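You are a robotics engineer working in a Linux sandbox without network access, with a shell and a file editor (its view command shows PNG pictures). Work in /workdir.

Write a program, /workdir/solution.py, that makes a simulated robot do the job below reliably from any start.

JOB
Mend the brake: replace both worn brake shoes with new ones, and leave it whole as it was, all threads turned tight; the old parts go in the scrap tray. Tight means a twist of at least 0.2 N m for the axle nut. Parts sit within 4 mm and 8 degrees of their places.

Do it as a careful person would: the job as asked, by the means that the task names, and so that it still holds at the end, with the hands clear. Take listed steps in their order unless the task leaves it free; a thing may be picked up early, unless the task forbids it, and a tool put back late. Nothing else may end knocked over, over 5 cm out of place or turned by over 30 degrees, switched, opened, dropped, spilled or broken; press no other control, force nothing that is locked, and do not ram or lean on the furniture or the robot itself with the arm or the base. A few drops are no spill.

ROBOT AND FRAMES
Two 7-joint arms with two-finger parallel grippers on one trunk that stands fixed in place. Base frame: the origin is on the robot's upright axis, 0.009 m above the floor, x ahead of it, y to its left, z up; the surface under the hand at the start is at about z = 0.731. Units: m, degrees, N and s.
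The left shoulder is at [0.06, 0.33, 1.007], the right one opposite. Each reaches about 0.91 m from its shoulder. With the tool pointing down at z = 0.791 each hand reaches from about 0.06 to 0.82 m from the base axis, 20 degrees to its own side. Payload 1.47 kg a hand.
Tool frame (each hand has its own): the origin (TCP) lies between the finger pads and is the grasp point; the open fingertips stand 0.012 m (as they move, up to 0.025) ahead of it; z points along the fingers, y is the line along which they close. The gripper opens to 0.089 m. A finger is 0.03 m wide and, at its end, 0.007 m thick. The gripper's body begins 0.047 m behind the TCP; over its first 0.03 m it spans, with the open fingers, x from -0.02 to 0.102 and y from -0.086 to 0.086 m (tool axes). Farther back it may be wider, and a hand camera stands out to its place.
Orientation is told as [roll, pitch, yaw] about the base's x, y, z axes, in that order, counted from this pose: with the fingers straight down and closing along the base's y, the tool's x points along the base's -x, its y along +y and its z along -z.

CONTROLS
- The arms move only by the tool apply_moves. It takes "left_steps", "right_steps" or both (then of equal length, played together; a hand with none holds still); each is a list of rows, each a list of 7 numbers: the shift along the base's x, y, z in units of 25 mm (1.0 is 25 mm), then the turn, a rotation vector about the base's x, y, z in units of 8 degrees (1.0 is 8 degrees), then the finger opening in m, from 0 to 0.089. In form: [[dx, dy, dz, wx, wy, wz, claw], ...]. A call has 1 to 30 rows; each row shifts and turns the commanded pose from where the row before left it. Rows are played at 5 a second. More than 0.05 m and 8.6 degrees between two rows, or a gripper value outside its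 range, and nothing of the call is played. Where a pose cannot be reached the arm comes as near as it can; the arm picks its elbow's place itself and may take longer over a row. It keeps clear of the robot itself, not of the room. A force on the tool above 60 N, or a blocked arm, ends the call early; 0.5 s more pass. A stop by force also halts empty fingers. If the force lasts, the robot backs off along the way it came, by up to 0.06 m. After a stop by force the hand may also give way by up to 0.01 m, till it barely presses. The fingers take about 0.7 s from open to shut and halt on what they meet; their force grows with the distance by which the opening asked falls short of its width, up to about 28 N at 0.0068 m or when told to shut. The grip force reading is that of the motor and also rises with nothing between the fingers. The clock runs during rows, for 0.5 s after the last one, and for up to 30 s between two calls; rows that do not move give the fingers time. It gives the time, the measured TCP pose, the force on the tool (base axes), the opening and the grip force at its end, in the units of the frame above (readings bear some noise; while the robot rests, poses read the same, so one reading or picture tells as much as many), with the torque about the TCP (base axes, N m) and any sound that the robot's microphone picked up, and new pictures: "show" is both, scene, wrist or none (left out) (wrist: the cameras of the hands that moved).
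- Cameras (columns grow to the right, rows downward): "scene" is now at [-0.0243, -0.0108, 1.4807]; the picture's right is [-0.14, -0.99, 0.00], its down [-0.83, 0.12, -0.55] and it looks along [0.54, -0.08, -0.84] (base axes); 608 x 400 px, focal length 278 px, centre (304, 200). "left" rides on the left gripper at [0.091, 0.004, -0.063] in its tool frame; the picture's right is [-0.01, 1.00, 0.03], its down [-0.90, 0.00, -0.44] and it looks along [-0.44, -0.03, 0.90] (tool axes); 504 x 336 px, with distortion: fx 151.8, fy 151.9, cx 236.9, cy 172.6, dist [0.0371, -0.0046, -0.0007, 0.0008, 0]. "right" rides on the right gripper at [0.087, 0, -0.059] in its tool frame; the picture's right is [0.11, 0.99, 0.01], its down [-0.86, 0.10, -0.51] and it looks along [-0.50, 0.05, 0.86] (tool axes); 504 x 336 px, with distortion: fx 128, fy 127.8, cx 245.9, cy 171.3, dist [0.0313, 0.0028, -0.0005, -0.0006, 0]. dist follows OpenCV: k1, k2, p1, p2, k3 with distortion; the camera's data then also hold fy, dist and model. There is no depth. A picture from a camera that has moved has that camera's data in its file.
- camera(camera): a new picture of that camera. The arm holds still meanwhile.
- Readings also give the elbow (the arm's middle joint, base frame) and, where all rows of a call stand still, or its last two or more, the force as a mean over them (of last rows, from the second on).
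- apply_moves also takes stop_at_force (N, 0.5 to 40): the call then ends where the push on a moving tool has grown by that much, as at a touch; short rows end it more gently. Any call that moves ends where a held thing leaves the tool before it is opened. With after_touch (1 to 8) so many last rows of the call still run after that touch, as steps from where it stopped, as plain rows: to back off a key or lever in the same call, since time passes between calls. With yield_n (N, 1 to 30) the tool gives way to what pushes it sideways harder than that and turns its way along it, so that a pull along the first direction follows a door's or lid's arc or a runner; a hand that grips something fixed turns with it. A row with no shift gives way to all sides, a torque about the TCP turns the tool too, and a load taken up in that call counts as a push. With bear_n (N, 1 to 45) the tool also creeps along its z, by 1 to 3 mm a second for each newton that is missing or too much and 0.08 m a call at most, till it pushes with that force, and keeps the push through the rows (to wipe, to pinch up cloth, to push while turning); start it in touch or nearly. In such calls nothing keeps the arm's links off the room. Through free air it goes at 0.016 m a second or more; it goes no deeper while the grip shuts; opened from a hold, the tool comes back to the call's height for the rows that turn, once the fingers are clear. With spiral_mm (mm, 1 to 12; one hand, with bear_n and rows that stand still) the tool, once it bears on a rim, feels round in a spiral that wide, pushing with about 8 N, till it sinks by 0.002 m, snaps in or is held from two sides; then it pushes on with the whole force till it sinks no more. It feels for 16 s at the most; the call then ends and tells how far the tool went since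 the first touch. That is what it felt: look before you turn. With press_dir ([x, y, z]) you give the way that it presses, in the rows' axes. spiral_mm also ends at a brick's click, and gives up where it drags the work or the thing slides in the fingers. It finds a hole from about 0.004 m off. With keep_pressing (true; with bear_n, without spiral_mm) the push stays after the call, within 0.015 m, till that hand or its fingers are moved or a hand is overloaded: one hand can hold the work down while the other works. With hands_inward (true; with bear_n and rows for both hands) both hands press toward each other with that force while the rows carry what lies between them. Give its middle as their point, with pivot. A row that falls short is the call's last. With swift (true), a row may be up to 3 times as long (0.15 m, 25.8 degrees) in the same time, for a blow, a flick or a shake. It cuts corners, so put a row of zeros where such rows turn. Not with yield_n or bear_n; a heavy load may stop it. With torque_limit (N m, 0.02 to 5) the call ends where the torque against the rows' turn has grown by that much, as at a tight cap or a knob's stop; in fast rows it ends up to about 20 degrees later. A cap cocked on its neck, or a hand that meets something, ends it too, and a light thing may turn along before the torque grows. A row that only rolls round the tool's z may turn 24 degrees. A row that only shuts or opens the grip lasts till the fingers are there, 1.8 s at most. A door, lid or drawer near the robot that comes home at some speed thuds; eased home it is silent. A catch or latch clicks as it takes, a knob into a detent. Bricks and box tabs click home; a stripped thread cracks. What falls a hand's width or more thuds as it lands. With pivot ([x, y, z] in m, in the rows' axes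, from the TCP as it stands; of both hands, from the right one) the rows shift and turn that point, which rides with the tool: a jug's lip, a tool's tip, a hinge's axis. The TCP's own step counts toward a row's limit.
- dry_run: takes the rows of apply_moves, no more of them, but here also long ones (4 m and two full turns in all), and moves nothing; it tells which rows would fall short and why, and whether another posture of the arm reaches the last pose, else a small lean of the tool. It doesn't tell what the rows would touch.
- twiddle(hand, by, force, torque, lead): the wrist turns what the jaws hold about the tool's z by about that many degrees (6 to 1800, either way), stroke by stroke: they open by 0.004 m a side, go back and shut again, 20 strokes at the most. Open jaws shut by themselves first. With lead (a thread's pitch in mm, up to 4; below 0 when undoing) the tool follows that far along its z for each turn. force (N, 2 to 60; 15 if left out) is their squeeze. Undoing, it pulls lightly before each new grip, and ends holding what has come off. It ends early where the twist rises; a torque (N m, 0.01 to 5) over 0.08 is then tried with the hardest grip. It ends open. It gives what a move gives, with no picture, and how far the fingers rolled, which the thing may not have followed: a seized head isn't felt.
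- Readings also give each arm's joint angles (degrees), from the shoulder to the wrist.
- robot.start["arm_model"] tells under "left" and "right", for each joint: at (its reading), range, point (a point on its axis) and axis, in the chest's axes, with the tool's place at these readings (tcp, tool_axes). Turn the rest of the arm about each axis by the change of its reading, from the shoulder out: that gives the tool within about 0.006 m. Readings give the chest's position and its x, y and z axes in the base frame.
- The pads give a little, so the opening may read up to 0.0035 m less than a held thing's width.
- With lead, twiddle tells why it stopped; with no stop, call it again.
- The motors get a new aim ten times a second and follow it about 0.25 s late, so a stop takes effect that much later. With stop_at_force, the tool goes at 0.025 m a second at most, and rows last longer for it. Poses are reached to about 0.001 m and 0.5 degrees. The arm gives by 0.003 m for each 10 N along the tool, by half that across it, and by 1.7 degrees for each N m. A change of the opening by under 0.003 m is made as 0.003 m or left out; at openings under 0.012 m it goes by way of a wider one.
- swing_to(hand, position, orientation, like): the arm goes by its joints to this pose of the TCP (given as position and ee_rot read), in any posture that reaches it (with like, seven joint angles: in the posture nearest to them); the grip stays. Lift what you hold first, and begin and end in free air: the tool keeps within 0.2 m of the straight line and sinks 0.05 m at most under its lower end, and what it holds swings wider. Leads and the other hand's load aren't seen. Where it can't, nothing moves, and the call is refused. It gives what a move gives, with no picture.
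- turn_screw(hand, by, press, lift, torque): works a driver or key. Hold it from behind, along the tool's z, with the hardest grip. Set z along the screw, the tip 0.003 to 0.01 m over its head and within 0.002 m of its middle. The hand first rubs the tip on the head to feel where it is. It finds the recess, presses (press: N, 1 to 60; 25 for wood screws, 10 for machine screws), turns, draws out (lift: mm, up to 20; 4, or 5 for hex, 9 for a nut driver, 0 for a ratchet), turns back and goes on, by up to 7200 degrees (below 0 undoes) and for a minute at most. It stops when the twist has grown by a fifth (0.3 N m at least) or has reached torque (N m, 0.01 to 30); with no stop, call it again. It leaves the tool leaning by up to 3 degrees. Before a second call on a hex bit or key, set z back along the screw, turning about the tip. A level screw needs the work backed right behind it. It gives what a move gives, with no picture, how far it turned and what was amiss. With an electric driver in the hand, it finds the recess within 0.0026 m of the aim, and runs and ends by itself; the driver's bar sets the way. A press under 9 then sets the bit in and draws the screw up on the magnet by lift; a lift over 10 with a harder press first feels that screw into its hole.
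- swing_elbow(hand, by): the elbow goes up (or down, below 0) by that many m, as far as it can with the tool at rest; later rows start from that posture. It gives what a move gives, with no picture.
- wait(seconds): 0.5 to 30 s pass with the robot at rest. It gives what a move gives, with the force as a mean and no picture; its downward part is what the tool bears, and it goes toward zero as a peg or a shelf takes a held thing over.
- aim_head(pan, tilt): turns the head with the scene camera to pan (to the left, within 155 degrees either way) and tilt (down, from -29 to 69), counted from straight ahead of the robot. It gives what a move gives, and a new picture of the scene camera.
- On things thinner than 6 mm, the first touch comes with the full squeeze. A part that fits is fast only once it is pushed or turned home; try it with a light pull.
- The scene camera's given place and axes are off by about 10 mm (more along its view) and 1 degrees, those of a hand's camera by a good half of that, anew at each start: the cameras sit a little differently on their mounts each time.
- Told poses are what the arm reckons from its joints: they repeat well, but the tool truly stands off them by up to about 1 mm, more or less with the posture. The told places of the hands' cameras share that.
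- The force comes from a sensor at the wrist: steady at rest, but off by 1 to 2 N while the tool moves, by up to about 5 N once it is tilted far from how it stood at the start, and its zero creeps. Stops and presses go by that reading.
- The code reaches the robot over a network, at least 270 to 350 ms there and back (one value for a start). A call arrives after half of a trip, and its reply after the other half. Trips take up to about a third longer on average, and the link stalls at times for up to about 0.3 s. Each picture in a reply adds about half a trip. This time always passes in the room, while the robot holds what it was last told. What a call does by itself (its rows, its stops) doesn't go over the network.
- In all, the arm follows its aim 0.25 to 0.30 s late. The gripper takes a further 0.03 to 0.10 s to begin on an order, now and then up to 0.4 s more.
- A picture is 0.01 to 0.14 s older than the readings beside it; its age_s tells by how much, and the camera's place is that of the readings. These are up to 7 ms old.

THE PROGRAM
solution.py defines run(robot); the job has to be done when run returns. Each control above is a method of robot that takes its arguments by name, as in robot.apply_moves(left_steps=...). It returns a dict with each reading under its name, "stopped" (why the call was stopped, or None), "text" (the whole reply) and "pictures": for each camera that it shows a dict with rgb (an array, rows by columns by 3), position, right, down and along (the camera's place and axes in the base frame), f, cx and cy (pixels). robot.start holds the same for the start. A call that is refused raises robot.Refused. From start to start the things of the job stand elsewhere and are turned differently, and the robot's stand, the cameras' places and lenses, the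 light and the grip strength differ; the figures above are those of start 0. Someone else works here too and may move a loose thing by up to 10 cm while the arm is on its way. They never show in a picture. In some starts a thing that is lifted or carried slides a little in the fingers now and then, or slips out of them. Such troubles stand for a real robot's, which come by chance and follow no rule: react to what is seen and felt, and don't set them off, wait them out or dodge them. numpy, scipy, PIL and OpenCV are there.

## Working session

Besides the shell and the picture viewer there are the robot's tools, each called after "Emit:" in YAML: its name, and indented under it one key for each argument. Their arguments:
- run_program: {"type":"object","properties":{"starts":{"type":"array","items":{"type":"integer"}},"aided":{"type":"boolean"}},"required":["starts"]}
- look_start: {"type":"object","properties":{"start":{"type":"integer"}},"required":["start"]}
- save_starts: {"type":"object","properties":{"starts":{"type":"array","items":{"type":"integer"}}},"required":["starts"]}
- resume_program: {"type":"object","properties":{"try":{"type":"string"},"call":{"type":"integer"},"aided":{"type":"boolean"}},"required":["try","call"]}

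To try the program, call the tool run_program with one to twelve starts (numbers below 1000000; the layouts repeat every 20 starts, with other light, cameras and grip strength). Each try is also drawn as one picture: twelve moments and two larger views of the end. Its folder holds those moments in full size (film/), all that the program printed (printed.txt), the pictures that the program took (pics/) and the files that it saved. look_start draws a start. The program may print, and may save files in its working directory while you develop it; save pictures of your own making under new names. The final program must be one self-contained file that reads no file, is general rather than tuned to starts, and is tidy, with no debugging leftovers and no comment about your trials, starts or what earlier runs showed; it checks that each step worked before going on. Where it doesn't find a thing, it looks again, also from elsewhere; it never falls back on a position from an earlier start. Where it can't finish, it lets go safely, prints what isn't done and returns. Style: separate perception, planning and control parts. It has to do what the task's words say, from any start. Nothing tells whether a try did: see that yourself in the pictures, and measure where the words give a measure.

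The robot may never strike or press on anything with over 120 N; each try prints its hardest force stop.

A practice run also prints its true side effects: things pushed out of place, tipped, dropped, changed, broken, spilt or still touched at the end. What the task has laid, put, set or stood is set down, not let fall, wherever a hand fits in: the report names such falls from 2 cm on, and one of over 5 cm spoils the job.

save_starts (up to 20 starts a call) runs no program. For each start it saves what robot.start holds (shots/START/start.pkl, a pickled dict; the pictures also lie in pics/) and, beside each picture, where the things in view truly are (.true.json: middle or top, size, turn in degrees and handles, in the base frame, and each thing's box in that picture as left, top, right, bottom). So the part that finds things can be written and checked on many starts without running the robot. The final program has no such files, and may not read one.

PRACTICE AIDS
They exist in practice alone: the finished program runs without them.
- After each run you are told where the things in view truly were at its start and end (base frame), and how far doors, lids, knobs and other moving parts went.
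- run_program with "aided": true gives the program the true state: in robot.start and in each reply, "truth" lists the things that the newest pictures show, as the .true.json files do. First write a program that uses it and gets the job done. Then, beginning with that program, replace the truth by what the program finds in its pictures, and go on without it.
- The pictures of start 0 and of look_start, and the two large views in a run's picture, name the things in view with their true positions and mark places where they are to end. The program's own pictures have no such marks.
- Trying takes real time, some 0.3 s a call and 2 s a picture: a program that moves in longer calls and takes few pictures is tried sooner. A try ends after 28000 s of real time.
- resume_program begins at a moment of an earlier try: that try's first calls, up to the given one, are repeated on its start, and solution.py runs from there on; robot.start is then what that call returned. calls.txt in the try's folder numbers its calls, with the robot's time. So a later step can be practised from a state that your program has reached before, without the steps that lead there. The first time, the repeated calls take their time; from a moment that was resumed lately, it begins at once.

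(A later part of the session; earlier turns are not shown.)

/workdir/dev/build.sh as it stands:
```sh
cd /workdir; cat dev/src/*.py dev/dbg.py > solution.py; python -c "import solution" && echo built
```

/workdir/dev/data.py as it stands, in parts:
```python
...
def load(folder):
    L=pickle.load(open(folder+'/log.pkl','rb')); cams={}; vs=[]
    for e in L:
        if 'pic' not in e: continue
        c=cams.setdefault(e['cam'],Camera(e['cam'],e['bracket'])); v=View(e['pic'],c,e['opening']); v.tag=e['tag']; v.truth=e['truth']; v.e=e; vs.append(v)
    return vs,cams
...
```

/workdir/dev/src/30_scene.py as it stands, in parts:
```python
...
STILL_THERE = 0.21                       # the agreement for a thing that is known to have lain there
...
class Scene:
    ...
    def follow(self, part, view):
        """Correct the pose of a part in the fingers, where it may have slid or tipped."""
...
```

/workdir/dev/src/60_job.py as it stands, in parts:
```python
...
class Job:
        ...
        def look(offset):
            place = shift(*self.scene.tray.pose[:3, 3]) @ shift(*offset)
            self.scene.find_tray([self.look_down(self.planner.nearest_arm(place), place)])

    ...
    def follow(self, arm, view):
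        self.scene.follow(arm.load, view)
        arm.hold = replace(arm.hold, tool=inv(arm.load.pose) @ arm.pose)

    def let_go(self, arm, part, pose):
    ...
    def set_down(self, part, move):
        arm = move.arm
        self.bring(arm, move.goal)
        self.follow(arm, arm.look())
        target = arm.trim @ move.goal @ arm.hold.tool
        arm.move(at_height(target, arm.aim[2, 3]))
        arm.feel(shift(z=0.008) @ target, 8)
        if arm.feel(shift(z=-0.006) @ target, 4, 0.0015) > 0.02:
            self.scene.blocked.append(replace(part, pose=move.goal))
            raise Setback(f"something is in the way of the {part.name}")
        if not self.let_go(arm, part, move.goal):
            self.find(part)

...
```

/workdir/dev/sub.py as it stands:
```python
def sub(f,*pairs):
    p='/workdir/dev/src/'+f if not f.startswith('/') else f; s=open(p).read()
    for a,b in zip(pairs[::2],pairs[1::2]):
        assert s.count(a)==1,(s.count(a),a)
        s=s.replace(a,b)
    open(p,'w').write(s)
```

```bash
cd /workdir/dev/src; cat 30_scene.py
```

```text
# ======================================================================================
# Perception: the bench and the things on it
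# ======================================================================================

BENCH_HEIGHT = 0.735  # a first guess; the hand cameras measure it
CRUISE = 0.17         # the TCP's height over the bench at which a hand passes over all that stands on it
SEARCH_REACH = 0.12   # how far round a point a hand that turns over it sees well


class Bench:
    """A map in the brake's frame: where the bench is, and how high unknown things may stand on it."""

    CELL = 0.0025
    CORNER, SIZE = np.array([-0.5, -0.35]), (440, 270)
    LEVELS = np.arange(0, 0.2, 0.005)

    def __init__(self, frame):
        self.frame = frame
        cells = np.stack(np.meshgrid(*map(np.arange, self.SIZE)), -1)
        self.ground = transform(frame, np.insert(self.CORNER + cells * self.CELL, 2, 0, 2))
        self.back = self.CORNER[1] + cells[..., 1] * self.CELL > 0.1
        self.top = np.zeros(cells.shape[:2], bool)
        self.heights = np.zeros(cells.shape[:2], np.float32)

    def cells(self, points):
        """The columns and rows under these points, and the points' heights."""
        local = transform(inv(self.frame), points)
        return (local[..., :2] - self.CORNER) / self.CELL, local[..., 2]

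    def under(self, points):
        """The same as an index into the map."""
        cells, heights = self.cells(points)
        cells = np.clip(np.rint(cells).astype(int), 0, np.array(self.SIZE) - 1)
        return (cells[..., 1], cells[..., 0]), heights

    def inside(self, points):
        """How far these points lie from the bench's edges."""
        return cv2.distanceTransform(np.uint8(self.top), cv2.DIST_L2, 5)[self.under(points)[0]] * self.CELL

    def _read(self, view, metal, known):
        """Masks of the cells where a view shows wood grain, the wood's colour, glare, a known thing, anything."""
        pixels = view.project(self.ground)
        seen, colours, tints = view.sees(pixels), sample(view.image, pixels), sample(view.tints, pixels)
        explained = seen & (sample(cv2.dilate(view.mask(known), np.ones((5, 5))), pixels) > 0)
        light = np.log(blurred(colours.mean(2), 0.8) + 8)
        across, along = (np.sqrt(blurred(slope ** 2, 1.6)) for slope in np.gradient(light))
        grain = seen & ~explained & (across > 2 * along) & (across < 0.06)
        glare = seen & ~explained & (blurred(colours.max(2), 1.6) > 235) & (along < 0.012) & (across < 0.06)
        grey = view.tints[view.mask(metal) > view.finger_mask]
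        if not grain.any() or not len(grey):
            return [np.zeros_like(seen)] * 5
        wood = np.median(tints[grain], 0)
        contrast = wood - np.median(grey, 0)
        depth = (tints - wood) @ contrast / (contrast @ contrast)
        stray = norm(tints - wood - depth[..., None] * contrast, axis=2)
        wooden = seen & ~explained & (depth > -0.35) & (depth < 0.9) & (stray < 0.025 + 0.1 * norm(contrast))
        grain = without_specks(grain & wooden, 5)
        _, patches = cv2.connectedComponents(without_specks(wooden, 3).astype(np.uint8))
        return grain, np.isin(patches, patches[grain]), glare, explained, seen

    def _find_top(self, grain, covered):
        """The bench begins with the largest stretch of grain, which may go on under what covers it."""
        if grain.sum() < 2000:
            raise Setback("the bench top is not to be seen")
        _, stretches = cv2.connectedComponents(cv2.dilate(np.uint8(grain | covered), np.ones((5, 5))))
        cells = np.argwhere(grain & (stretches == np.bincount(stretches[grain]).argmax()))
        front, left = (np.percentile(cells, 0.5, axis=0).astype(int) - 3).clip(0)
        self.top[:] = False
        self.top[front:, left:np.nonzero(grain)[1].max()] = True

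    def survey(self, views, metal, known):
        grain, wooden, glare, explained, seen = np.swapaxes([self._read(view, metal, known) for view in views], 0, 1)
        washed_out = (2 * glare.sum(0) > (seen & ~explained).sum(0)) & ~self.back
        self._find_top(grain.sum(0) > 1, washed_out | (explained.sum(0) > 1))
        foreign = ((seen & ~explained).any(0) | ~seen.any(0)) & ~washed_out
        foreign &= norm(self.ground - self.frame[:3, 3], axis=2) > 0.115
        foreign &= ~np.any([body.fills(self.ground + 2 * MM * UP) for body in known], 0)
        filled = without_specks(self.top & foreign & ~wooden.any(0), 9)
        self.heights[:] = 0
        for level in self.LEVELS:
            for view, clear in zip(views, wooden):
                under, height = self.cells(view.pose[:3, 3])
                shrink = max(0.01, 1 - level / height)
                toward_eye = np.c_[shrink * np.eye(2), (1 - shrink) * under]
                filled &= cv2.warpAffine(clear.astype(np.uint8), toward_eye, self.SIZE) == 0
            self.heights[filled] = level + self.LEVELS[1]
        self._lean_leaflet()

    def _lean_leaflet(self):
        """The board at the back of the bench leans away, which its outline on the wood does not tell."""
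        depth = cv2.distanceTransform(np.uint8(self.heights > 0), cv2.DIST_L2, 5) * self.CELL
        self.heights[self.back] = np.minimum(self.heights, 0.03 + 3.2 * depth)[self.back]

    def tray_guesses(self, view):
        """The tray as a view from above may show it: each vividly orange patch that has its shape."""
        pixels = view.project(self.ground + UP * TRAY.prisms[0].top * MM)
        seen = view.sees(pixels)
        orange = sample(view.tints[..., 0] - view.tints[..., 2], pixels) * seen
        for least in np.linspace(*np.percentile(orange[seen], (60, 97)), 7)[2:-1]:
            patches = without_specks(orange > least, 3).astype(np.uint8)
            for border in cv2.findContours(patches, cv2.RETR_EXTERNAL, cv2.CHAIN_APPROX_SIMPLE)[0]:
                middle, sides, angle = cv2.minAreaRect(border)
                scale = np.r_[np.sort(sides)[::-1] * self.CELL / MM / np.ptp(TRAY.prisms[0].outline, axis=0), 1]
                if abs(scale - 1).max() < 0.16 and cv2.contourArea(cv2.convexHull(border)) > 0.8 * np.prod(sides):
                    place = shift(*self.CORNER + np.array(middle) * self.CELL)
                    yield Body(TRAY, self.frame @ place @ turn(z=angle + 90 * (sides[0] < sides[1])), scale)


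class Room:
    """The free space over the bench. Its methods take rows of points and answer for each row."""

    LEVELS = np.arange(1, 200) * MM

    def __init__(self, bench, bodies):
        self.bench, self.heights = bench, bench.heights.copy()
        for body in bodies:
            cells, heights = bench.under(transform(body.placing, body.shape.faces))
            np.maximum.at(self.heights, cells, heights)

    @cached_property
    def _distances(self):
        """For each level, how far each cell is from what reaches higher, in quarters of a cell; below 0 inside it."""
        def depth(mask):
            return (cv2.distanceTransform(np.uint8(mask), cv2.DIST_L2, 5) - 0.5).clip(0, 31) * 4

        return np.array([np.int8(depth(self.heights <= level) - depth(self.heights > level)) for level in self.LEVELS])

    def beside(self, points):
        """How far points are, sideways, from anything that reaches higher than they are."""
        cells, heights = self.bench.under(points)
        levels = np.searchsorted(self.LEVELS[:-1], heights + MM)
        return np.where(heights > -0.008, self._distances[(levels, *cells)], -99).min(-1) / 4 * Bench.CELL

    def above(self, points, berth):
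        """How far points are over all that lies under them or within a berth of that, small strays allowed for."""
        cells, heights = self.bench.under(points)
        round_about = cv2.getStructuringElement(cv2.MORPH_ELLIPSE, (2 * round(berth / Bench.CELL) + 1,) * 2)
        return (heights - cv2.dilate(np.maximum(self.heights, 0.01), round_about)[cells]).min(-1)


@dataclass(eq=False)
class Part(Body):
    """A loose part of the brake."""
    name: str = ""
    level: float = 0.0  # the height of its foot in the brake (mm)
    entry: float = 0.0  # the height of its foot where it meets its pin, its holes or the axle (mm)
    period: int = 360   # it looks the same after this turn
    lying: np.ndarray = field(default_factory=lambda: np.eye(4))  # how it rests on a level surface

    @property
    def side(self):
        """Of a shoe: 1 for the right seat, -1 for the left."""
        return int(np.sign(round(self.shape.middle[0], 2)))

    @property
    def radius(self):
        return self.shape.radius * self.scale

    @property
    def small(self):
        return self.radius < 0.02

    @property
    def footprint(self):
        return thinned(np.r_[self.shape.points * MM, [self.shape.middle]] * (1, 1, 0), 0.008) * self.scale

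    @property
    def turnover(self):
        """The motion that lays it on its other face."""
        return about((0, 0, self.shape.middle[2] * self.scale), turn(y=180))

    @property
    def twin(self):
        """The half turn after which a shoe or the spring looks nearly the same."""
        return about((0, 0, WAIST * self.scale * MM), turn(x=180) if self.side else turn(y=180))

    @property
    def flat(self):
        return abs(self.pose[2, 2]) > 0.99

    def distinct(self, poses, count):
        """The first poses that differ clearly from those before them."""
        marks = self.shape.middle + self.shape.radius * np.array([UP, (self.period == 360, 0, 0), (0, 0, 0)])
        places, chosen = transform(np.array(poses), marks).reshape(len(poses), -1), []
        for index, place in enumerate(places):
            if len(chosen) < count and (norm(places[chosen] - place, axis=1) > 0.004 + 0.4 * self.radius).all():
                chosen.append(index)
        return [poses[index] for index in chosen]


# What a part whose faces need not be told apart is once it has been turned over.
OTHER_FACE = {NUT: NUT, WASHER: WASHER, **dict(zip(WORN_SHOES, WORN_SHOES[::-1]))}

SEEN = 0.3                               # the agreement from which a thing counts as found
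CLEAR = 0.27                             # the clarity from which a thing in an unknown attitude does
STILL_THERE = 0.21                       # the agreement for a thing that is known to have lain there
LEVEL_SPREAD = (3, 3, 0.2, 0.1, 0.1, 5)  # how a thing that lies flat may be off


def spot_brake(view):
    """The closed brake in a picture of the head camera, roughly."""
    eye, along = view.pose[:3, 3], view.pose[:3, 2]
    brake = Body(CLOSED_BRAKE, shift(*eye + along * (BENCH_HEIGHT - eye[2]) / along[2]) @ turn(z=-90), 0.965)
    poses = search(brake, spun(brake, brake.pose, range(-21, 22, 7)), [view], 0.38, 0.003)
    score, brake.pose = best_fit(brake, poses, [view], [], LEVEL_SPREAD)
    if score < 0.8 * SEEN:
        raise Setback("the brake is not to be seen")
    return brake


def adjust_together(camera, views, brake, spread):
    """Correct a hand camera's place, together with the place, the turn and the size of the closed brake."""
    pose, scale, correction = brake.pose, brake.scale, camera.correction

    def arrange(numbers):
        camera.correction = correction @ nudge(numbers[:6])
        brake.pose, brake.scale = pose @ nudge([*numbers[6:9], 0, 0, numbers[9]]), scale + numbers[10]

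    adjust(lambda: outlines(brake, views) + finger_outlines(views), arrange, (3, 3, 4, 0.7, 0.7, 0.7, *spread),
           (14, 7, 3, 1.5, 1))


def calibrate(camera, views, brake, first):
    """Correct a hand camera's place by the closed brake; the first camera also measures the brake."""
    align_with_fingers(camera, views)
    spread = (3, 3, 5, 2, 0.03) if first else (1, 1, 0.5, 0.2, 0.001)
    if first:
        poses = [search(brake, [shift(z=rise * MM) @ brake.pose], views[:3], 0.059, 0.002, 1)[0]
                 for rise in range(-16, 17, 8)]
        _, pose = best_fit(brake, poses, views, [], (4, 4, 6, 0.001, 0.001, 3), (4, 2))
        brake.pose = shift(*pose[:3, 3]) @ turn(z=bearing(pose[:3, 0]))
        adjust_together(camera, views, brake, spread)
        turned = [replace(brake, pose=shift(*brake.pose[:3, 3]) @ turn(z=yaw - 90)) for yaw in range(-42, 43, 3)]
        brake.pose = max(turned, key=lambda trial: agreement(outlines(trial, views))).pose
    adjust_together(camera, views, brake, spread)
    if agreement(outlines(brake, views)) < 0.8 * SEEN:
        raise Setback(f"the {camera.name} hand's camera does not show the brake clearly")


class Scene:
    """What is known of the brake, its parts, the tray and the bench."""

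    def __init__(self, brake):
        self.frame, self.scale = brake.pose, brake.scale
        self.cruise = self.frame[2, 3] + CRUISE
        self.bench = Bench(self.frame)
        self.stand = Body(STAND, self.frame, self.scale)
        self.tray = None
        self.nut = self._seated(NUT, "axle nut", NUT_LEVEL, AXLE_TOP, period=60)
        self.washer = self._seated(WASHER, "washer", WASHER_LEVEL, AXLE_TOP, period=30)
        self.drum = self._seated(DRUM, "drum", DRUM_LEVEL, AXLE_TOP, period=90)
        self.spring = self._seated(SPRING, "return spring", SPRING_LEVEL, SPRING_LEVEL + 7.5,
                                   lying=shift(z=-4.4 * MM * self.scale) @ turn(x=-6.5))
        self.worn_shoes = self.shoes(WORN_SHOES, "worn")
        self.new_shoes = []
        self.blocked = []  # places where something unseen kept a part from being set down

    def _seated(self, shape, name, level, entry, **traits):
        part = Part(shape, None, self.scale, name, level, entry, **traits)
        return replace(part, pose=self.seat(part))

    def shoes(self, shapes, age):
        return [self._seated(shape, f"{age} {name} shoe", SHOE_LEVEL, SHOE_LEVEL + 20)
                for shape, name in zip(shapes, ("right", "left"))]

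    @property
    def parts(self):
        return [self.nut, self.washer, self.drum, self.spring, *self.worn_shoes, *self.new_shoes]

    @property
    def bodies(self):
        return [body for body in (self.stand, self.tray, *self.parts) if body]

    def seat(self, part, swung=0):
        """A part's place in the brake; for a shoe also swung out about its pin by an angle."""
        pin = np.array([part.side * PIN[0], PIN[1], 0]) * self.scale * MM
        return self.stand.pose @ shift(z=part.level * MM * self.scale) @ about(pin, turn(z=part.side * swung))

    def on_brake(self, poses):
        place = (inv(self.frame) @ poses)[..., :3, 3]
        return (norm(place[..., :2], axis=-1) < 0.03) & (place[..., 2] > 0.02)

    def on_axle(self, part):
        return norm((part.middle - self.frame[:3, 3])[:2]) < 0.005

    def in_tray(self, part):
        place = transform(inv(self.tray.placing), part.points)
        return (abs(place[:, :2]) < TRAY.high[:2]).all() and place[:, 2].min() < TRAY_FLOOR + 4

    def others(self, part):
        return [body for body in self.bodies if body is not part]

    def room(self, moving, reserved=()):
        return Room(self.bench, [*self.others(moving), *reserved])

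    def find_nut(self, views):
        """How the nut sits on the axle."""
        poses = [self.seat(self.nut) @ shift(z=0.002) @ turn(z=yaw) for yaw in range(0, 60, 10)]
        score, self.nut.pose = best_fit(self.nut, poses, views, self.bodies, (0.2, 0.2, 2, 0.1, 0.1, 8))
        if score < STILL_THERE:
            raise Setback("the axle nut is not to be seen")

    def find_tray(self, views):
        def measure(tray):
            pose, scale, doubt = (tray.pose, self.tray.scale, 0.001) if self.tray else (tray.pose, tray.scale, 0.03)

            def arrange(numbers):
                tray.pose, tray.scale = pose @ nudge([*numbers[:2], 0, 0, 0, numbers[2]]), scale + numbers[3:]

            adjust(lambda: outlines(tray, views, self.others(self.tray)), arrange, (3, 3, 1, *[doubt] * 3))
            return agreement(outlines(tray, views, self.others(self.tray)))

        guesses = [tray for view in views for tray in self.bench.tray_guesses(view)]
        if not guesses:
            raise Setback("the scrap tray is not to be seen")
        self.tray = max(guesses, key=measure)

    def candidates(self, part, views, centre, reach, count):
        """The likeliest poses of a part that lies on the bench about a point, with their agreements."""
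        pose = shift(*centre[:2], self.frame[2, 3]) @ shift(*-part.shape.middle[:2]) @ part.lying
        cell = np.clip(part.shape.radius / 15, 0.0012, 0.0025)
        poses = search(part, spun(part, pose, np.arange(0, part.period, 7.5)), views, reach, cell, count)
        return [best_fit(part, [pose], views, self.bodies, LEVEL_SPREAD) for pose in poses]

    def find_new_shoes(self, views):
        """The likeliest pair of a right and a left shoe on the bench."""
        shoes, self.new_shoes = self.shoes(NEW_SHOES, "new"), []
        found = [[(score, replace(shoe, pose=pose))
                  for score, pose in self.candidates(shoe, views, transform(self.frame, (0.15, 0, 0)), 0.3, 5)]
                 for shoe in shoes]
        pairs = [(one + other, [right, left]) for (one, right), (other, left) in itertools.product(*found)
                 if min(one, other) > SEEN and norm(right.middle - left.middle) > 0.035]
        if not pairs:
            raise Setback("the new shoes are not to be seen")
        _, self.new_shoes = max(pairs, key=lambda pair: pair[0])

    def confirm(self, part, view):
        """Correct a part's pose by a close view. Tells whether it is where it was thought to be."""
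        spread = (2, 2, 0.2, 0.1, 0.1, 4) if part.flat else (1, 1, 1, 1, 1, 1)
        score, pose = round_fit(part, [part.pose], [view], self.bodies, spread, (4, 2, 1))
        found = score > STILL_THERE and norm(replace(part, pose=pose).middle - part.middle) < 0.006
        if found:
            part.pose = pose
        return found

    def missing(self, view, but=None):
        """The loose things beside the brake that a view should show and does not."""
        return [body for body in (self.tray, *self.parts)
                if body is not but and not self.on_brake(body.pose) and norm(body.middle[:2] - view.pose[:2, 3]) < 0.3
                and len(Outline(view, body, self.bodies).points) > len(body.shape.rims) / 4
                and best_fit(body, [body.pose], [view], self.bodies, LEVEL_SPREAD)[0] < 0.8 * STILL_THERE]

    def follow(self, part, view):
        """Correct the pose of a part in the fingers, where it may have slid or tipped."""
        score, pose = round_fit(part, [part.pose], [view], self.bodies, (1.5, 1.5, 1, 2, 2, 2), (4, 2, 1))
        tips = view.tool @ shift(z=finger_reach(view.opening))
        slid = [tips @ shift(z=slide) @ turn(*tipping) @ inv(tips) @ part.pose
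                for slide in (0.002, 0.006) for tipping in [(0, 0), *arc(9)[::15]]]
        other_score, other_pose = best_fit(part, slid, [view], self.bodies, (1.5, 1.5, 1.5, 3, 3, 2), (3, 1.5))
        if max(score, other_score) > STILL_THERE:
            part.pose = other_pose if other_score > 1.25 * score else pose

    def clinging(self, part, view, grip):
        """The finger (1 or -1) on which a part that was let go has come away with the hand; 0 if it has stayed."""
        def score(pose):
            return best_fit(part, [pose], [view], self.bodies, (1.5, 1.5, 1, 2, 2, 2), (3, 1.5))[0]

        scores = {side: score(view.tool @ shift(y=side * (view.opening - grip.width) / 2) @ inv(grip.tool))
                  for side in (1, -1)}
        scores[0] = 1.2 * max(SEEN, score(part.pose))
        return max(scores, key=scores.get)

    def _guesses(self, part, views, centre):
        """Poses that a part which may lie in any attitude about a point could have."""
        reach = SEARCH_REACH + part.radius
        low, high = (np.r_[centre[:2] + way * reach, self.frame[2, 3] + z] for way, z in ((-1, -0.004), (1, 0.135)))
        edges = EdgeField(views, self.others(part), low, high, 0.0025 if part.small else 0.003)
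        spacing = 18 if part.small else 12
        poses = [part.pose, *(self.seat(part, swung) for swung in (range(0, 33, 8) if part.side else [0]))]
        for leans in ([(0, 0), (180, 0)], directions(spacing, spacing, 180 - spacing)):
            tilts = [turn(y=lean) @ turn(z=heading) @ part.lying for lean, heading in leans if heading < part.period]
            poses += part.distinct(edges.search(part, tilts, range(0, 360, spacing * 2 // 3)), 10)
        return poses

    def locate(self, part, views, centre):
        """Look for a part that may lie in any attitude about a point. Tells whether it was found."""
        others = self.others(part)

        def best(poses, spread=(3, 3, 3, 6, 6, 6)):
            trials = [replace(part, pose=best_fit(part, [pose], views, others, spread, (3, 1.5))[1]) for pose in poses]
            merits = [clarity(outlines(trial, views, others)) * self._likelihood(trial, others) for trial in trials]
            return max(merits), trials[np.argmax(merits)]

        _, found = best(self._guesses(part, views, centre))
        merit, found = best([pose @ turn(z=angle) for angle in range(-21, 22, 7)
                             for pose in (found.pose, found.pose @ part.twin)])
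        flat_merit, flat = best(self._laid_flat(found, others), LEVEL_SPREAD)
        expected = norm((found.middle - part.middle)[:2]) < 0.012
        doubt = 1 if not part.small else 0.8 if expected else 1.2  # much on a bench looks like a nut or a washer
        if max(merit, flat_merit) < CLEAR * doubt:
            return False
        pose = flat.pose if flat_merit > 0.85 * merit else found.pose
        if pose[2, 2] < 0 and part.shape in OTHER_FACE:
            pose, part.shape = pose @ part.turnover, OTHER_FACE[part.shape]
        alike = [pose @ turn(z=yaw) for yaw in range(0, 360, part.period)]
        part.pose = min(alike, key=lambda pose: norm(rotation_between(part.pose, pose)))
        return True

    def _likelihood(self, part, others):
        """1 if a part can lie like this; less if it floats or reaches into other things."""
        points, depth = part.points + MM * UP, 0.003
        cells, heights = self.bench.under(points)
        unknown = cv2.erode(self.bench.heights, np.ones((7, 7)))[cells]
        buried = np.any([heights < unknown - depth, ~self.bench.top[cells],
                         *(body.fills(points) for body in others)], 0)
        under = points[:, None] + np.array([(x, y, z) for x, y in [(0, 0), *arc(4)[::15]] for z in (-2, -4, -6)]) * MM
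        borne = (heights < self.bench.heights[cells] + 2 * depth).any() or any(b.fills(under).any() for b in others)
        rests = np.interp(heights.min(), (-2 * depth, -depth / 2), (0.5, 1)) if borne else 0.5
        return np.interp(buried.mean(), (0.15, 0.5), (1, 0.3)) * rests

    def _laid_flat(self, part, others):
        """Poses of a part at its place, but flat on the nearest level surface."""
        face = part.turnover if part.pose[2, 2] < 0 else np.eye(4)
        lying = np.eye(4) if self.on_brake(part.pose) or part.pose[2, 2] < 0 else part.lying
        flat = replace(part, pose=turn(z=bearing((part.pose @ face)[:3, 0])) @ lying @ face)
        x, y, z = part.middle - flat.middle
        levels = [self.frame[2, 3], self.seat(part)[2, 3]] + [
            transform(body.placing, (0, 0, prism.top))[2] for body in others for prism in body.shape.prisms
            if norm((body.middle - part.middle)[:2]) < body.shape.radius]
        return spun(part, shift(x, y, min(levels, key=lambda level: abs(level - z))) @ flat.pose, (0, -20, 20))

    def sight_stand(self, view):
        """Take the stand's place as this arm in this posture sees it."""
        self.stand.pose = self.frame
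        refine(self.stand, [view], self.bodies, (0.7, 0.7, 0.1, 0.01, 0.01, 0.2), (2, 1))
```

```bash
cd /workdir/dev; python - <<'EOF'
from sub import sub
sub('30_scene.py',
'''        """Correct the pose of a part in the fingers, where it may have slid or tipped."""''',
'''        """Correct the pose of a part in the fingers, where it may have slid or tipped. Tells whether it was seen."""''',
'''        if max(score, other_score) > STILL_THERE:
            part.pose = other_pose if other_score > 1.25 * score else pose
''',
'''        seen = max(score, other_score) > STILL_THERE
        if seen:
            part.pose = other_pose if other_score > 1.25 * score else pose
        return seen
''')
sub('60_job.py',
'''        self.scene.follow(arm.load, view)
        arm.hold = replace(arm.hold, tool=inv(arm.load.pose) @ arm.pose)
''',
'''        seen = self.scene.follow(arm.load, view)
        arm.hold = replace(arm.hold, tool=inv(arm.load.pose) @ arm.pose)
        return seen
''',
'''        self.follow(arm, arm.look())
        target = arm.trim''',
'''        sag = 0.02 if self.follow(arm, arm.look()) else 0.03  # how much lower than thought the load may hang
        target = arm.trim''',
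'''4, 0.0015) > 0.02:''','''4, 0.0015) > sag:''')
EOF
grep -n "sag" src/*.py; cd ..; bash dev/build.sh; python -c "import solution" && echo ok
```

```text
src/60_job.py:215:        sag = 0.02 if self.follow(arm, arm.look()) else 0.03  # how much lower than thought the load may hang
src/60_job.py:219:        if arm.feel(shift(z=-0.006) @ target, 4, 0.0015) > sag:
built
ok
```

```bash
cd /workdir/dev/src; cat 40_planning.py
```

```text
# ======================================================================================
# Planning: what each arm reaches, how to take a part, and where to put it
# ======================================================================================

def squeeze(margin, least, ample):
    """The cost of a margin: 0 if it is ample, growing to 1 at the least that will do, infinite below that."""
    return np.where(margin < least, np.inf, np.clip((ample - margin) / (ample - least), 0, 1) ** 2)


class Kinematics:
    """Reach and postures of one arm, from the model that the robot tells."""

    NEAREST = 0.2  # how near to the upright through its shoulder the hand may work

    def __init__(self, start, side):
        model = start["arm_model"][side]
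        chest = shift(*start["chest position"])
        chest[:3, :3] = np.transpose(start["chest axes"])
        self.points = transform(chest, model["point"])
        self.axes = np.array(model["axis"]) @ chest[:3, :3].T
        self.readings = np.array(model["at"])
        self.tool = chest @ shift(*model["tcp"])
        self.tool[:3, :3] = chest[:3, :3] @ np.transpose(model["tool_axes"])
        self.shoulder, elbow, wrist = self.points[[1, 3, 5]]
        folding = about(elbow, turn(*self.axes[3] * (max(model["range"][3]) - self.readings[3])))
        self.folded = norm(transform(folding, wrist) - self.shoulder)
        self.length = norm(elbow - self.shoulder) + norm(wrist - elbow)
        self.wrist = transform(inv(self.tool), wrist)

    def outward(self, pose):
        """The bearing of a pose from the shoulder."""
        return bearing(pose[..., :3, 3] - self.shoulder)

    def radius(self, pose):
        return norm(pose[..., :2, 3] - self.shoulder[:2], axis=-1)

    def roll(self, pose):
        """How far the last joint stands from its middle in the upright posture."""
        return (bearing(pose[..., :3, 0]) - self.outward(pose) + 180) % 360 - 180

    def stretch(self, pose):
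        """How far the wrist is from the shoulder."""
        x, y, z, _ = (inv(pose) @ np.r_[self.shoulder, 1]).T
        return np.hypot(np.hypot(x, y) - norm(self.wrist[:2]), z - self.wrist[2])

    def strain(self, pose):
        """0 for an easy pose, more near the limits of the arm, infinite beyond them."""
        stretch = self.stretch(pose)
        return (squeeze(np.minimum(self.length - stretch, stretch - self.folded), 0.004, 0.04)
                + squeeze(180 - abs(self.roll(pose)), 12, 35) + squeeze(self.radius(pose), self.NEAREST, 0.34))

    def within_reach(self, pose, spare):
        """The pose, shifted as far as it takes for the arm to be neither quite stretched nor quite folded."""
        outward = transform(turn(z=self.outward(pose)), (1, 0, 0))
        while self.stretch(pose) > self.length - spare and self.radius(pose) > 0.3:
            pose = shift(*-0.004 * outward) @ pose
        pose = shift(*outward * max(0, self.NEAREST + 2 * spare - self.radius(pose))) @ pose
        while self.stretch(pose) < self.folded + spare:
            pose = shift(z=0.004) @ pose
        return pose

    def posture(self, pose):
        """Joint angles for a pose, with the elbow up in the plane of the arm."""
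        sense = np.sign(self.axes[0, 2])
        joints = np.array([sense * self.outward(pose), 20, 0, 100, 0, 60, -sense * self.roll(pose)], float)
        for _ in range(60):
            moved, columns = np.eye(4), []
            for axis, point, angle in zip(self.axes, self.points, joints - self.readings):
                columns.append((moved[:3, :3] @ axis, transform(moved, point)))
                moved = moved @ shift(*point) @ turn(*axis * angle) @ shift(*-point)
            tool = moved @ self.tool
            slopes = np.array([np.r_[np.cross(axis, tool[:3, 3] - point), axis / 4, (i == 2) / 20]
                               for i, (axis, point) in enumerate(columns)])
            miss = np.r_[pose[:3, 3] - tool[:3, 3], np.radians(rotation_between(tool, pose)) / 4,
                         -np.radians(joints[2]) / 20]
            step = np.degrees(np.linalg.solve(slopes @ slopes.T + 1e-4 * np.eye(7), slopes @ miss))
            joints += step * min(1, 15 / abs(step).max())
            if abs(step).max() < 0.01:
                break
        return joints

    def rest(self):
        """A pose out of the way of the other arm and of the head's view."""
        x, y, z = self.shoulder
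        return shift(x + 0.24, y + np.sign(y) * 0.16, z + 0.09) @ turn(z=-np.sign(y) * 30) @ DOWN

    def wound(self, pose, joints):
        """The roll of a pose that the arm is in, counted on past half a turn if its wrist stands so."""
        roll = self.roll(pose)
        return roll - 360 * round((roll + np.sign(self.axes[0, 2]) * joints[6]) / 360)

    def route(self, start, joints, end, count, bulge=(0.0, 0.0)):
        """So many poses from the arm's pose to another on an arc about the shoulder, whose middle may be shifted."""
        ends = [(self.outward(pose), self.radius(pose), pose[2, 3], roll, share)
                for pose, roll, share in ((start, self.wound(start, joints), 0), (end, self.roll(end), 1))]
        lean = rotation_between(leaning(start), leaning(end))
        return np.array([shift(*self.shoulder[:2] + np.sin(np.pi * share) * np.array(bulge)) @ turn(z=outward)
                         @ shift(radius, 0, z) @ turn(z=roll) @ turn(*lean * share) @ leaning(start)
                         for outward, radius, z, roll, share in np.linspace(*ends, count)])


def leaning(pose):
    """The turn of a tool pose without its heading."""
    return turn(z=-bearing(pose[:3, 0])) @ shift(*-pose[:3, 3]) @ pose


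def looking_down(arm, place):
    """The tool's pose that has its camera look down on a place, from high enough to see well round it."""
    eye = shift(z=np.clip(arm.camera.focal * 1.9 * MM, 0.3, 0.42)) @ place
    attitude = turn(z=arm.kinematics.outward(eye)) @ turn(y=-33) @ DOWN
    return shift(*eye[:3, 3]) @ attitude @ shift(*-arm.camera.bracket[:3, 3])


@dataclass
class Grip:
    tool: np.ndarray  # the tool's pose in the part's frame
    width: float
    opening: float
    cost: float = 0.0
    fitting: bool = True     # the part can be put on the brake in this grip
    cant: np.ndarray = None  # how the part is tilted when it is let go, if it cannot be laid flat in this grip

    @property
    def flat(self):
        return self.cant is None

    @cached_property
    def hand(self):
        """Points on the underside of the open fingers, the camera and the wrist, in the part's frame."""
        half, tips = self.opening / 2 / MM, finger_reach(self.width) / MM
        profile = [(1, 0), (7, 0), (13, 10), (20, 24), (28, 30), (35, 38), (42, 46), (48, 52)]
        fingers = [(x * (15 if back < 20 else 18), side * (half + out), tips - back)
                   for out, back in profile for x in np.linspace(-1, 1, 5) for side in (-1, 1)]
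        camera = [(x, y, -44) for x in range(35, 111, 15) for y in range(-40, 41, 16)]
        wrist = [(x, y, z) for x, y in arc(47)[::6] for z in (-90, -170)]
        return transform(self.tool, MM * np.array(fingers + camera + wrist))


def pinch(part, place, heading, width, play, lean=0, heel=1.5, **remarks):
    """A grip from above, with the fingertips at a place (mm) of the part's drawing.

    If the hand leans, the fingers' lowest corners stand a little (heel) behind that place.
    """
    width *= part.scale * MM
    corner = shift(-heel * MM) @ turn(y=-lean) @ shift(0.015) if lean else np.eye(4)
    tips = shift(*np.array(place) * part.scale * MM) @ turn(z=heading) @ corner
    return Grip(tips @ shift(z=finger_reach(width)) @ DOWN, width, width + play * MM, **remarks)


def canted(part, rotation):
    """The motion that takes a part from lying flat to resting on its lowest point, tilted by a rotation vector."""
    cant = about(part.shape.middle, turn(*rotation))
    cant[2, 3] -= transform(cant, part.shape.points * part.scale * MM)[:, 2].min()
    return inv(part.lying) @ cant


def edgewise(part, centre, radius, angles, width):
    """Grips by the faces, for a part that stands on edge: the fingertips stop a radius (mm) short of a centre."""
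    width, result = width * part.scale * MM, []
    for angle, roll in itertools.product(angles, (90, 270)):
        tips = shift(*np.array(centre) * part.scale * MM) @ turn(z=angle) @ shift(radius * part.scale * MM)
        tool = tips @ turn(y=90) @ turn(z=roll) @ shift(z=finger_reach(width)) @ DOWN
        result.append(Grip(tool, width, width + 0.016, 1.0, False, canted(part, tips[:3, 1] * -42)))
    return result


def overturning(part, place, heading, width, play):
    """A grip for a part that lies on the wrong face: the hand leans far back, then stands the part on edge."""
    grip = pinch(part, place, heading, width, play, lean=57, heel=-2, cost=4, fitting=False)
    closing = grip.tool[:3, 1]
    half_turn = about((0, 0, WAIST * part.scale * MM), turn(*closing * 180))
    return replace(grip, tool=half_turn @ grip.tool, cant=canted(part, closing * 85))


def grips(part):
    """The ways to take a part."""
    def across(height, headings, width, play, cost=0, fitting=True):
        return [pinch(part, (0, 0, height), heading, width, play, lean,
                      cost=cost + lean / 15, fitting=fitting and not lean)
                for heading in headings for lean in (0, 12, 24, 35)]

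    if part.shape is NUT:
        return (across(2, range(30, 360, 60), 19, 20) + across(2, range(30, 360, 60), 19, 8, cost=1)
                + edgewise(part, (0, 0, 5.5), 1, range(0, 360, 30), 11))
    if part.shape is WASHER:
        return across(0.5, range(0, 360, 15), 31.8, 9) + edgewise(part, (0, 0, 2.5), 5, range(0, 360, 30), 5)
    if part.shape is DRUM:
        return across(36, range(0, 360, 30), 43.4, 20)
    if part.shape is SPRING:
        return (across(9.7, (90, 270), 58.8, 12) + across(9.7, (65, 115, 245, 295), 58.8, 12, cost=1.2, fitting=False)
                + edgewise(part, (0, 0, WAIST), 19, range(0, 181, 30), 8.5)
                + [overturning(part, (0, 0, 9.7), heading, 58.8, 12) for heading in (90, 270)])
    return shoe_grips(part)


def shoe_grips(shoe):
    def rim(angle, reverse):
        place = transform(turn(z=shoe.side * angle), (shoe.side * 58, 0, 15.7))
        width, play = (7, 10) if shoe.shape in WORN_SHOES else (8.5, 14)
        return shoe, place, 90 + shoe.side * angle + reverse, width, play

    def faces(x, y, radius, angles, thickness):
        return edgewise(shoe, (shoe.side * x, y, WAIST), radius, 90 + shoe.side * (np.array(angles) - 90), thickness)

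    return [*(pinch(*rim(angle, reverse), lean, heel=5, cost=(angle / 40) ** 2 + lean / 25,
                    fitting=abs(angle) <= 12 and not (reverse or lean))
              for angle in range(-48, 37, 12) for reverse in (0, 180) for lean in (0, 35)),
            *faces(0, 0, 48, range(-50, 41, 15), 24), *faces(0, 0, -47, range(130, 221, 15), 5.5),
            *faces(*PIN, -3, range(120, 221, 20), 12.3), *faces(13, -41, 0, range(180, 241, 20), 12.3),
            overturning(*rim(-55, 180)), overturning(*rim(45, 0))]


@dataclass
class Move:
    cost: float
    arm: "Arm" = None
    grip: Grip = None
    goal: np.ndarray = None
    stopover: bool = False  # the part is only set down here, to be taken anew


class Planner:
    """Chooses the arm, the grip, the place and the way for each move of a part."""

    SWUNG_OUT = 17  # a shoe goes on and off its pin turned outward, so that an upright hand clears the axle
    BERTH = 0.015   # what is carried keeps this far from all else

    def __init__(self, scene, arms):
        self.scene, self.arms = scene, arms
        self._grips = {}

    def grips(self, part):
        if (part, part.shape) not in self._grips:
            self._grips[part, part.shape] = grips(part)
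        return self._grips[part, part.shape]

    def nearest_arm(self, pose):
        return min(self.arms, key=lambda arm: abs(arm.kinematics.radius(pose) - 0.42) + arm.resting / 20)

    def strain(self, arm, tools):
        overhead = np.minimum(arm.kinematics.strain(at_height(tools, self.scene.cruise)), 2)
        return arm.kinematics.strain(tools) + overhead + squeeze(-tools[..., 2, 2], 0.5, 0.95)

    def _effort(self, arm, grip, poses, room):
        effort = self.strain(arm, poses @ grip.tool)
        reached = np.isfinite(effort)
        margin = room.beside(transform(poses[reached], grip.hand))
        crowding = np.where(margin < MM, 6 + 8 * squeeze(margin, -0.008, MM), squeeze(margin, MM, 0.02))
        effort[reached] += crowding * np.where(self.scene.on_brake(poses[reached]), 0.5, 2)
        return effort

    def _best(self, part, goals, costs, room, allowed=lambda grip: True):
        """The cheapest move of a part to one of these goals; its cost is infinite if there is none."""
        options = [Move(0, arm, arm.hold) for arm in self.arms if arm.load is part] or [
            Move(grip.cost + self._effort(arm, grip, part.pose[None], room)[0], arm, grip)
            for arm in self.arms for grip in filter(allowed, self.grips(part))]
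        best = Move(np.inf)
        for option in sorted(options, key=lambda option: option.cost):
            hopeful = option.cost + costs < best.cost
            if hopeful.any():
                ends = goals[hopeful] if option.grip.flat else goals[hopeful] @ option.grip.cant
                total = option.cost + costs[hopeful] + self._effort(option.arm, option.grip, ends, room)
                if total.min() < best.cost:
                    best = replace(option, cost=total.min(), goal=ends[total.argmin()], stopover=not option.grip.flat)
        return best

    @staticmethod
    def _spots(part, surface, extent, turns, room):
        """Free places for a part on a level surface, with their costs."""
        lying = shift(*-part.shape.middle[:2] * part.scale) @ part.lying
        yaws = bearing((inv(surface) @ part.pose)[:3, 0]) + np.arange(turns) * 360 / turns
        places = np.array([surface @ shift(x, y) for x in np.arange(*extent[:2], 0.01)
                           for y in np.arange(*extent[2:], 0.01)])
        poses = np.concatenate([places @ turn(z=yaw) @ lying for yaw in yaws])
        margins = room.beside(transform(poses, part.footprint))
        costs = squeeze(margins, 0.006, 0.03) + squeeze(margins, 0.006, 0.07) / 2
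        return poses[np.isfinite(costs)], costs[np.isfinite(costs)]

    def _bench_spots(self, part, room):
        turns = 12 if part.period == 360 or not part.flat else 1
        poses, costs = self._spots(part, self.scene.frame, (-0.32, 0.35, -0.25, 0.06), turns, room)
        middles = transform(poses, part.shape.middle[None] * part.scale)[:, 0]
        costs += 2 * squeeze(self.scene.bench.inside(middles), 0.035, part.radius + 0.05)
        costs += norm(middles - self.scene.frame[:3, 3], axis=1)
        for body in (*self.scene.new_shoes, *self.scene.blocked):
            if body is not part and not self.scene.on_brake(body.pose):
                costs += squeeze(norm(middles - body.middle, axis=1) - part.radius, 0.04, 0.1)
        return poses[np.isfinite(costs)], costs[np.isfinite(costs)]

    def _toward(self, part, goals, costs, allowed):
        """A move to one of these goals or, if that is much easier, to a place from which there is one."""
        room = self.scene.room(part)
        move = self._best(part, goals, costs, room, allowed)
        if move.cost > costs.min(initial=np.inf) + 1.3:
            spots, spot_costs = self._bench_spots(part, room)
            onward = np.full(len(spots), np.inf)
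            ends = [Move(grip.cost + (costs + self._effort(arm, grip, goals, room)).min(), arm, grip)
                    for arm in self.arms for grip in self.grips(part) if grip.fitting]
            for end in sorted(ends, key=lambda end: end.cost)[:6]:
                onward = np.minimum(onward, end.cost + self._effort(end.arm, end.grip, spots, room))
            stopover = replace(self._best(part, spots, spot_costs + onward + 0.8, room), stopover=True)
            move = min(move, stopover, key=lambda move: move.cost)
        return self._checked(part, move)

    @staticmethod
    def _checked(part, move):
        if not np.isfinite(move.cost):
            raise Trouble(f"no hand has the reach and the room to move the {part.name}")
        return move

    def parking(self, part):
        """A move to a free place on the bench that leaves the best place for the drum free."""
        drum, reserved = self.scene.drum, []
        if part is not drum and self.scene.on_brake(drum.pose):
            reserved = [replace(drum, pose=self.parking(drum).goal)]
        room = self.scene.room(part, reserved)
        poses, costs = self._bench_spots(part, room)
        costs += part.flat * (1 - poses[:, :3, 0] @ part.pose[:3, 0])
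        if any(arm.load is part for arm in self.arms):
            costs += 10 * norm(poses[:, :3, 3] - part.pose[:3, 3], axis=1)
        return self._checked(part, self._best(part, poses, costs, room))

    def scrapping(self, part):
        """A move of a worn shoe to the tray; from its seat it is only swung out at first."""
        room = self.scene.room(part)
        if distance(part.pose, self.scene.seat(part)) < 0.006:
            move = self._best(part, self.landing(part)[None], np.zeros(1), room, lambda grip: grip.flat)
            return self._checked(part, replace(move, stopover=True))
        floor = self.scene.tray.pose @ shift(z=TRAY_FLOOR * MM)
        poses, costs = self._spots(part, floor, (-0.06, 0.061, -0.04, 0.041), 24, room)
        lengthwise = abs(poses[:, :3, 1] @ floor[:3, 0])
        along = transform(inv(floor) @ poses, part.shape.middle[None])[:, 0, 0]
        costs += 2 * lengthwise + squeeze(abs(along), 0, 0.05) * 4
        return self._toward(part, poses, costs, lambda grip: grip.flat)

    def landing(self, part):
        """The pose in which a part is put on the brake."""
        return self.scene.seat(part, self.SWUNG_OUT)

    def fitting(self, part):
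        yaws = [0] if part.shape is DRUM else range(0, 360, part.period)
        goals = np.array([self.landing(part) @ turn(z=yaw) for yaw in yaws])
        return self._toward(part, goals, np.zeros(len(goals)), lambda grip: grip.fitting)

    def way(self, arm, end):
        """Poses that take a hand and its load to over a pose, clear of all things and no higher than that takes."""
        room, load = self.scene.room(arm.load), arm.load
        points = transform(inv(arm.hold.tool), np.r_[arm.hold.hand, load.shape.points * load.scale * MM])
        roll = abs(arm.kinematics.roll(end) - arm.kinematics.wound(arm.aim, arm.joints))
        ways = []
        for bulge in [(0, 0), *arc(0.04)[::6], *arc(0.09, 18, 378)[::6]]:
            count = int((distance(arm.aim, end) + 1.5 * norm(bulge)) / 0.008 + roll / 8) + 2
            poses = arm.kinematics.route(arm.aim, arm.joints, end, count, bulge)
            heights = poses[:, 2, 3] + self.BERTH - room.above(transform(poses, points), self.BERTH)
            poses = at_height(poses, maximum_filter(heights, 3))
            brink = self.scene.bench.inside(poses[:, :3, 3]) < 0.05
            risks = (poses[:, 2, 3] - self.scene.frame[2, 3]) * 10 + 5 * brink
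            lengths = norm(np.gradient(poses[:, :3, 3], axis=0), axis=1) + roll * MM / count
            ways.append((risks @ lengths + np.minimum(arm.kinematics.strain(poses), 5).max() / 10, poses))
        return min(ways, key=lambda way: way[0])[1]

    def sounding(self, arm):
        """A pose in which the fingertips, at the opening that is returned with it, touch a free place of the bench."""
        nut, room = self.scene.nut, self.scene.room(None)
        poses, costs = self._bench_spots(nut, room)
        trials = [pinch(nut, (0, 0, 0), heading, 19, 0) for heading in range(0, 360, 90)]
        totals = np.array([costs + self._effort(arm, grip, poses, room) for grip in trials])
        grip, spot = np.unravel_index(totals.argmin(), totals.shape)
        if not np.isfinite(totals.min()):
            raise Trouble(f"the {arm.side} hand reaches no free place of the bench")
        return poses[spot] @ trials[grip].tool, trials[grip].opening

    def lookouts(self, part):
        """Points to look round for a part: where it was last, then all over the bench, the nearest first."""
        frame, room = self.scene.frame, self.scene.room(part)
        sweep = np.insert(arc(0.11), 2, CRUISE + 0.02, 1)

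        def with_room(x, y):
            while y > 0 and room.beside(transform(frame @ shift(x, y), sweep)) < 0.01:
                y -= 0.01
            return transform(frame, (x, y, 0))

        last = with_room(*transform(inv(frame), part.middle)[:2])
        grid = [with_room(x, y) for x in np.arange(-0.3, 0.4, 0.17) for y in (-0.14, 0.02, 0.18)]
        return [last, *sorted(grid, key=lambda point: norm(point - last))]

    def shutting(self, shoe):
        """The arm, and the tool's poses before and after, that push a swung-out shoe against the cam."""
        options = []
        for arm, heading, lean in itertools.product(self.arms, (90, 270), (0, 20, -20)):
            way = np.array([pose @ pinch(shoe, (shoe.side * radius, 0, 6), heading, 0, 0).tool
                            for pose, radius in ((self.landing(shoe), 84), (self.scene.seat(shoe), 64))])
            way = way @ about((0, 0, finger_reach(0)), turn(y=lean))
            cost = self.strain(arm, way).sum() + abs(lean) / 20 + (heading == 270) / 2 + arm.resting / 4
            options.append((cost, arm, way))
        cost, arm, way = min(options, key=lambda option: option[0])
        if not np.isfinite(cost):
            raise Trouble(f"no hand reaches round the {shoe.name}")
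        return arm, *way
```

```bash
cd /workdir; cat dev/src/*.py > solution.py; python -c "import solution" && echo ok; grep -n -i "truth\|open(\|pickle\|debug\|imwrite\|dbg" solution.py; awk 'length>120' solution.py | wc -l; wc -l solution.py; python -m pyflakes solution.py 2>&1 | head; md5sum solution.py
```

```text
ok
0
2130 solution.py
python3.13: No module named pyflakes
d484c5ed75184cfdace9c679cbd8be01  solution.py
```

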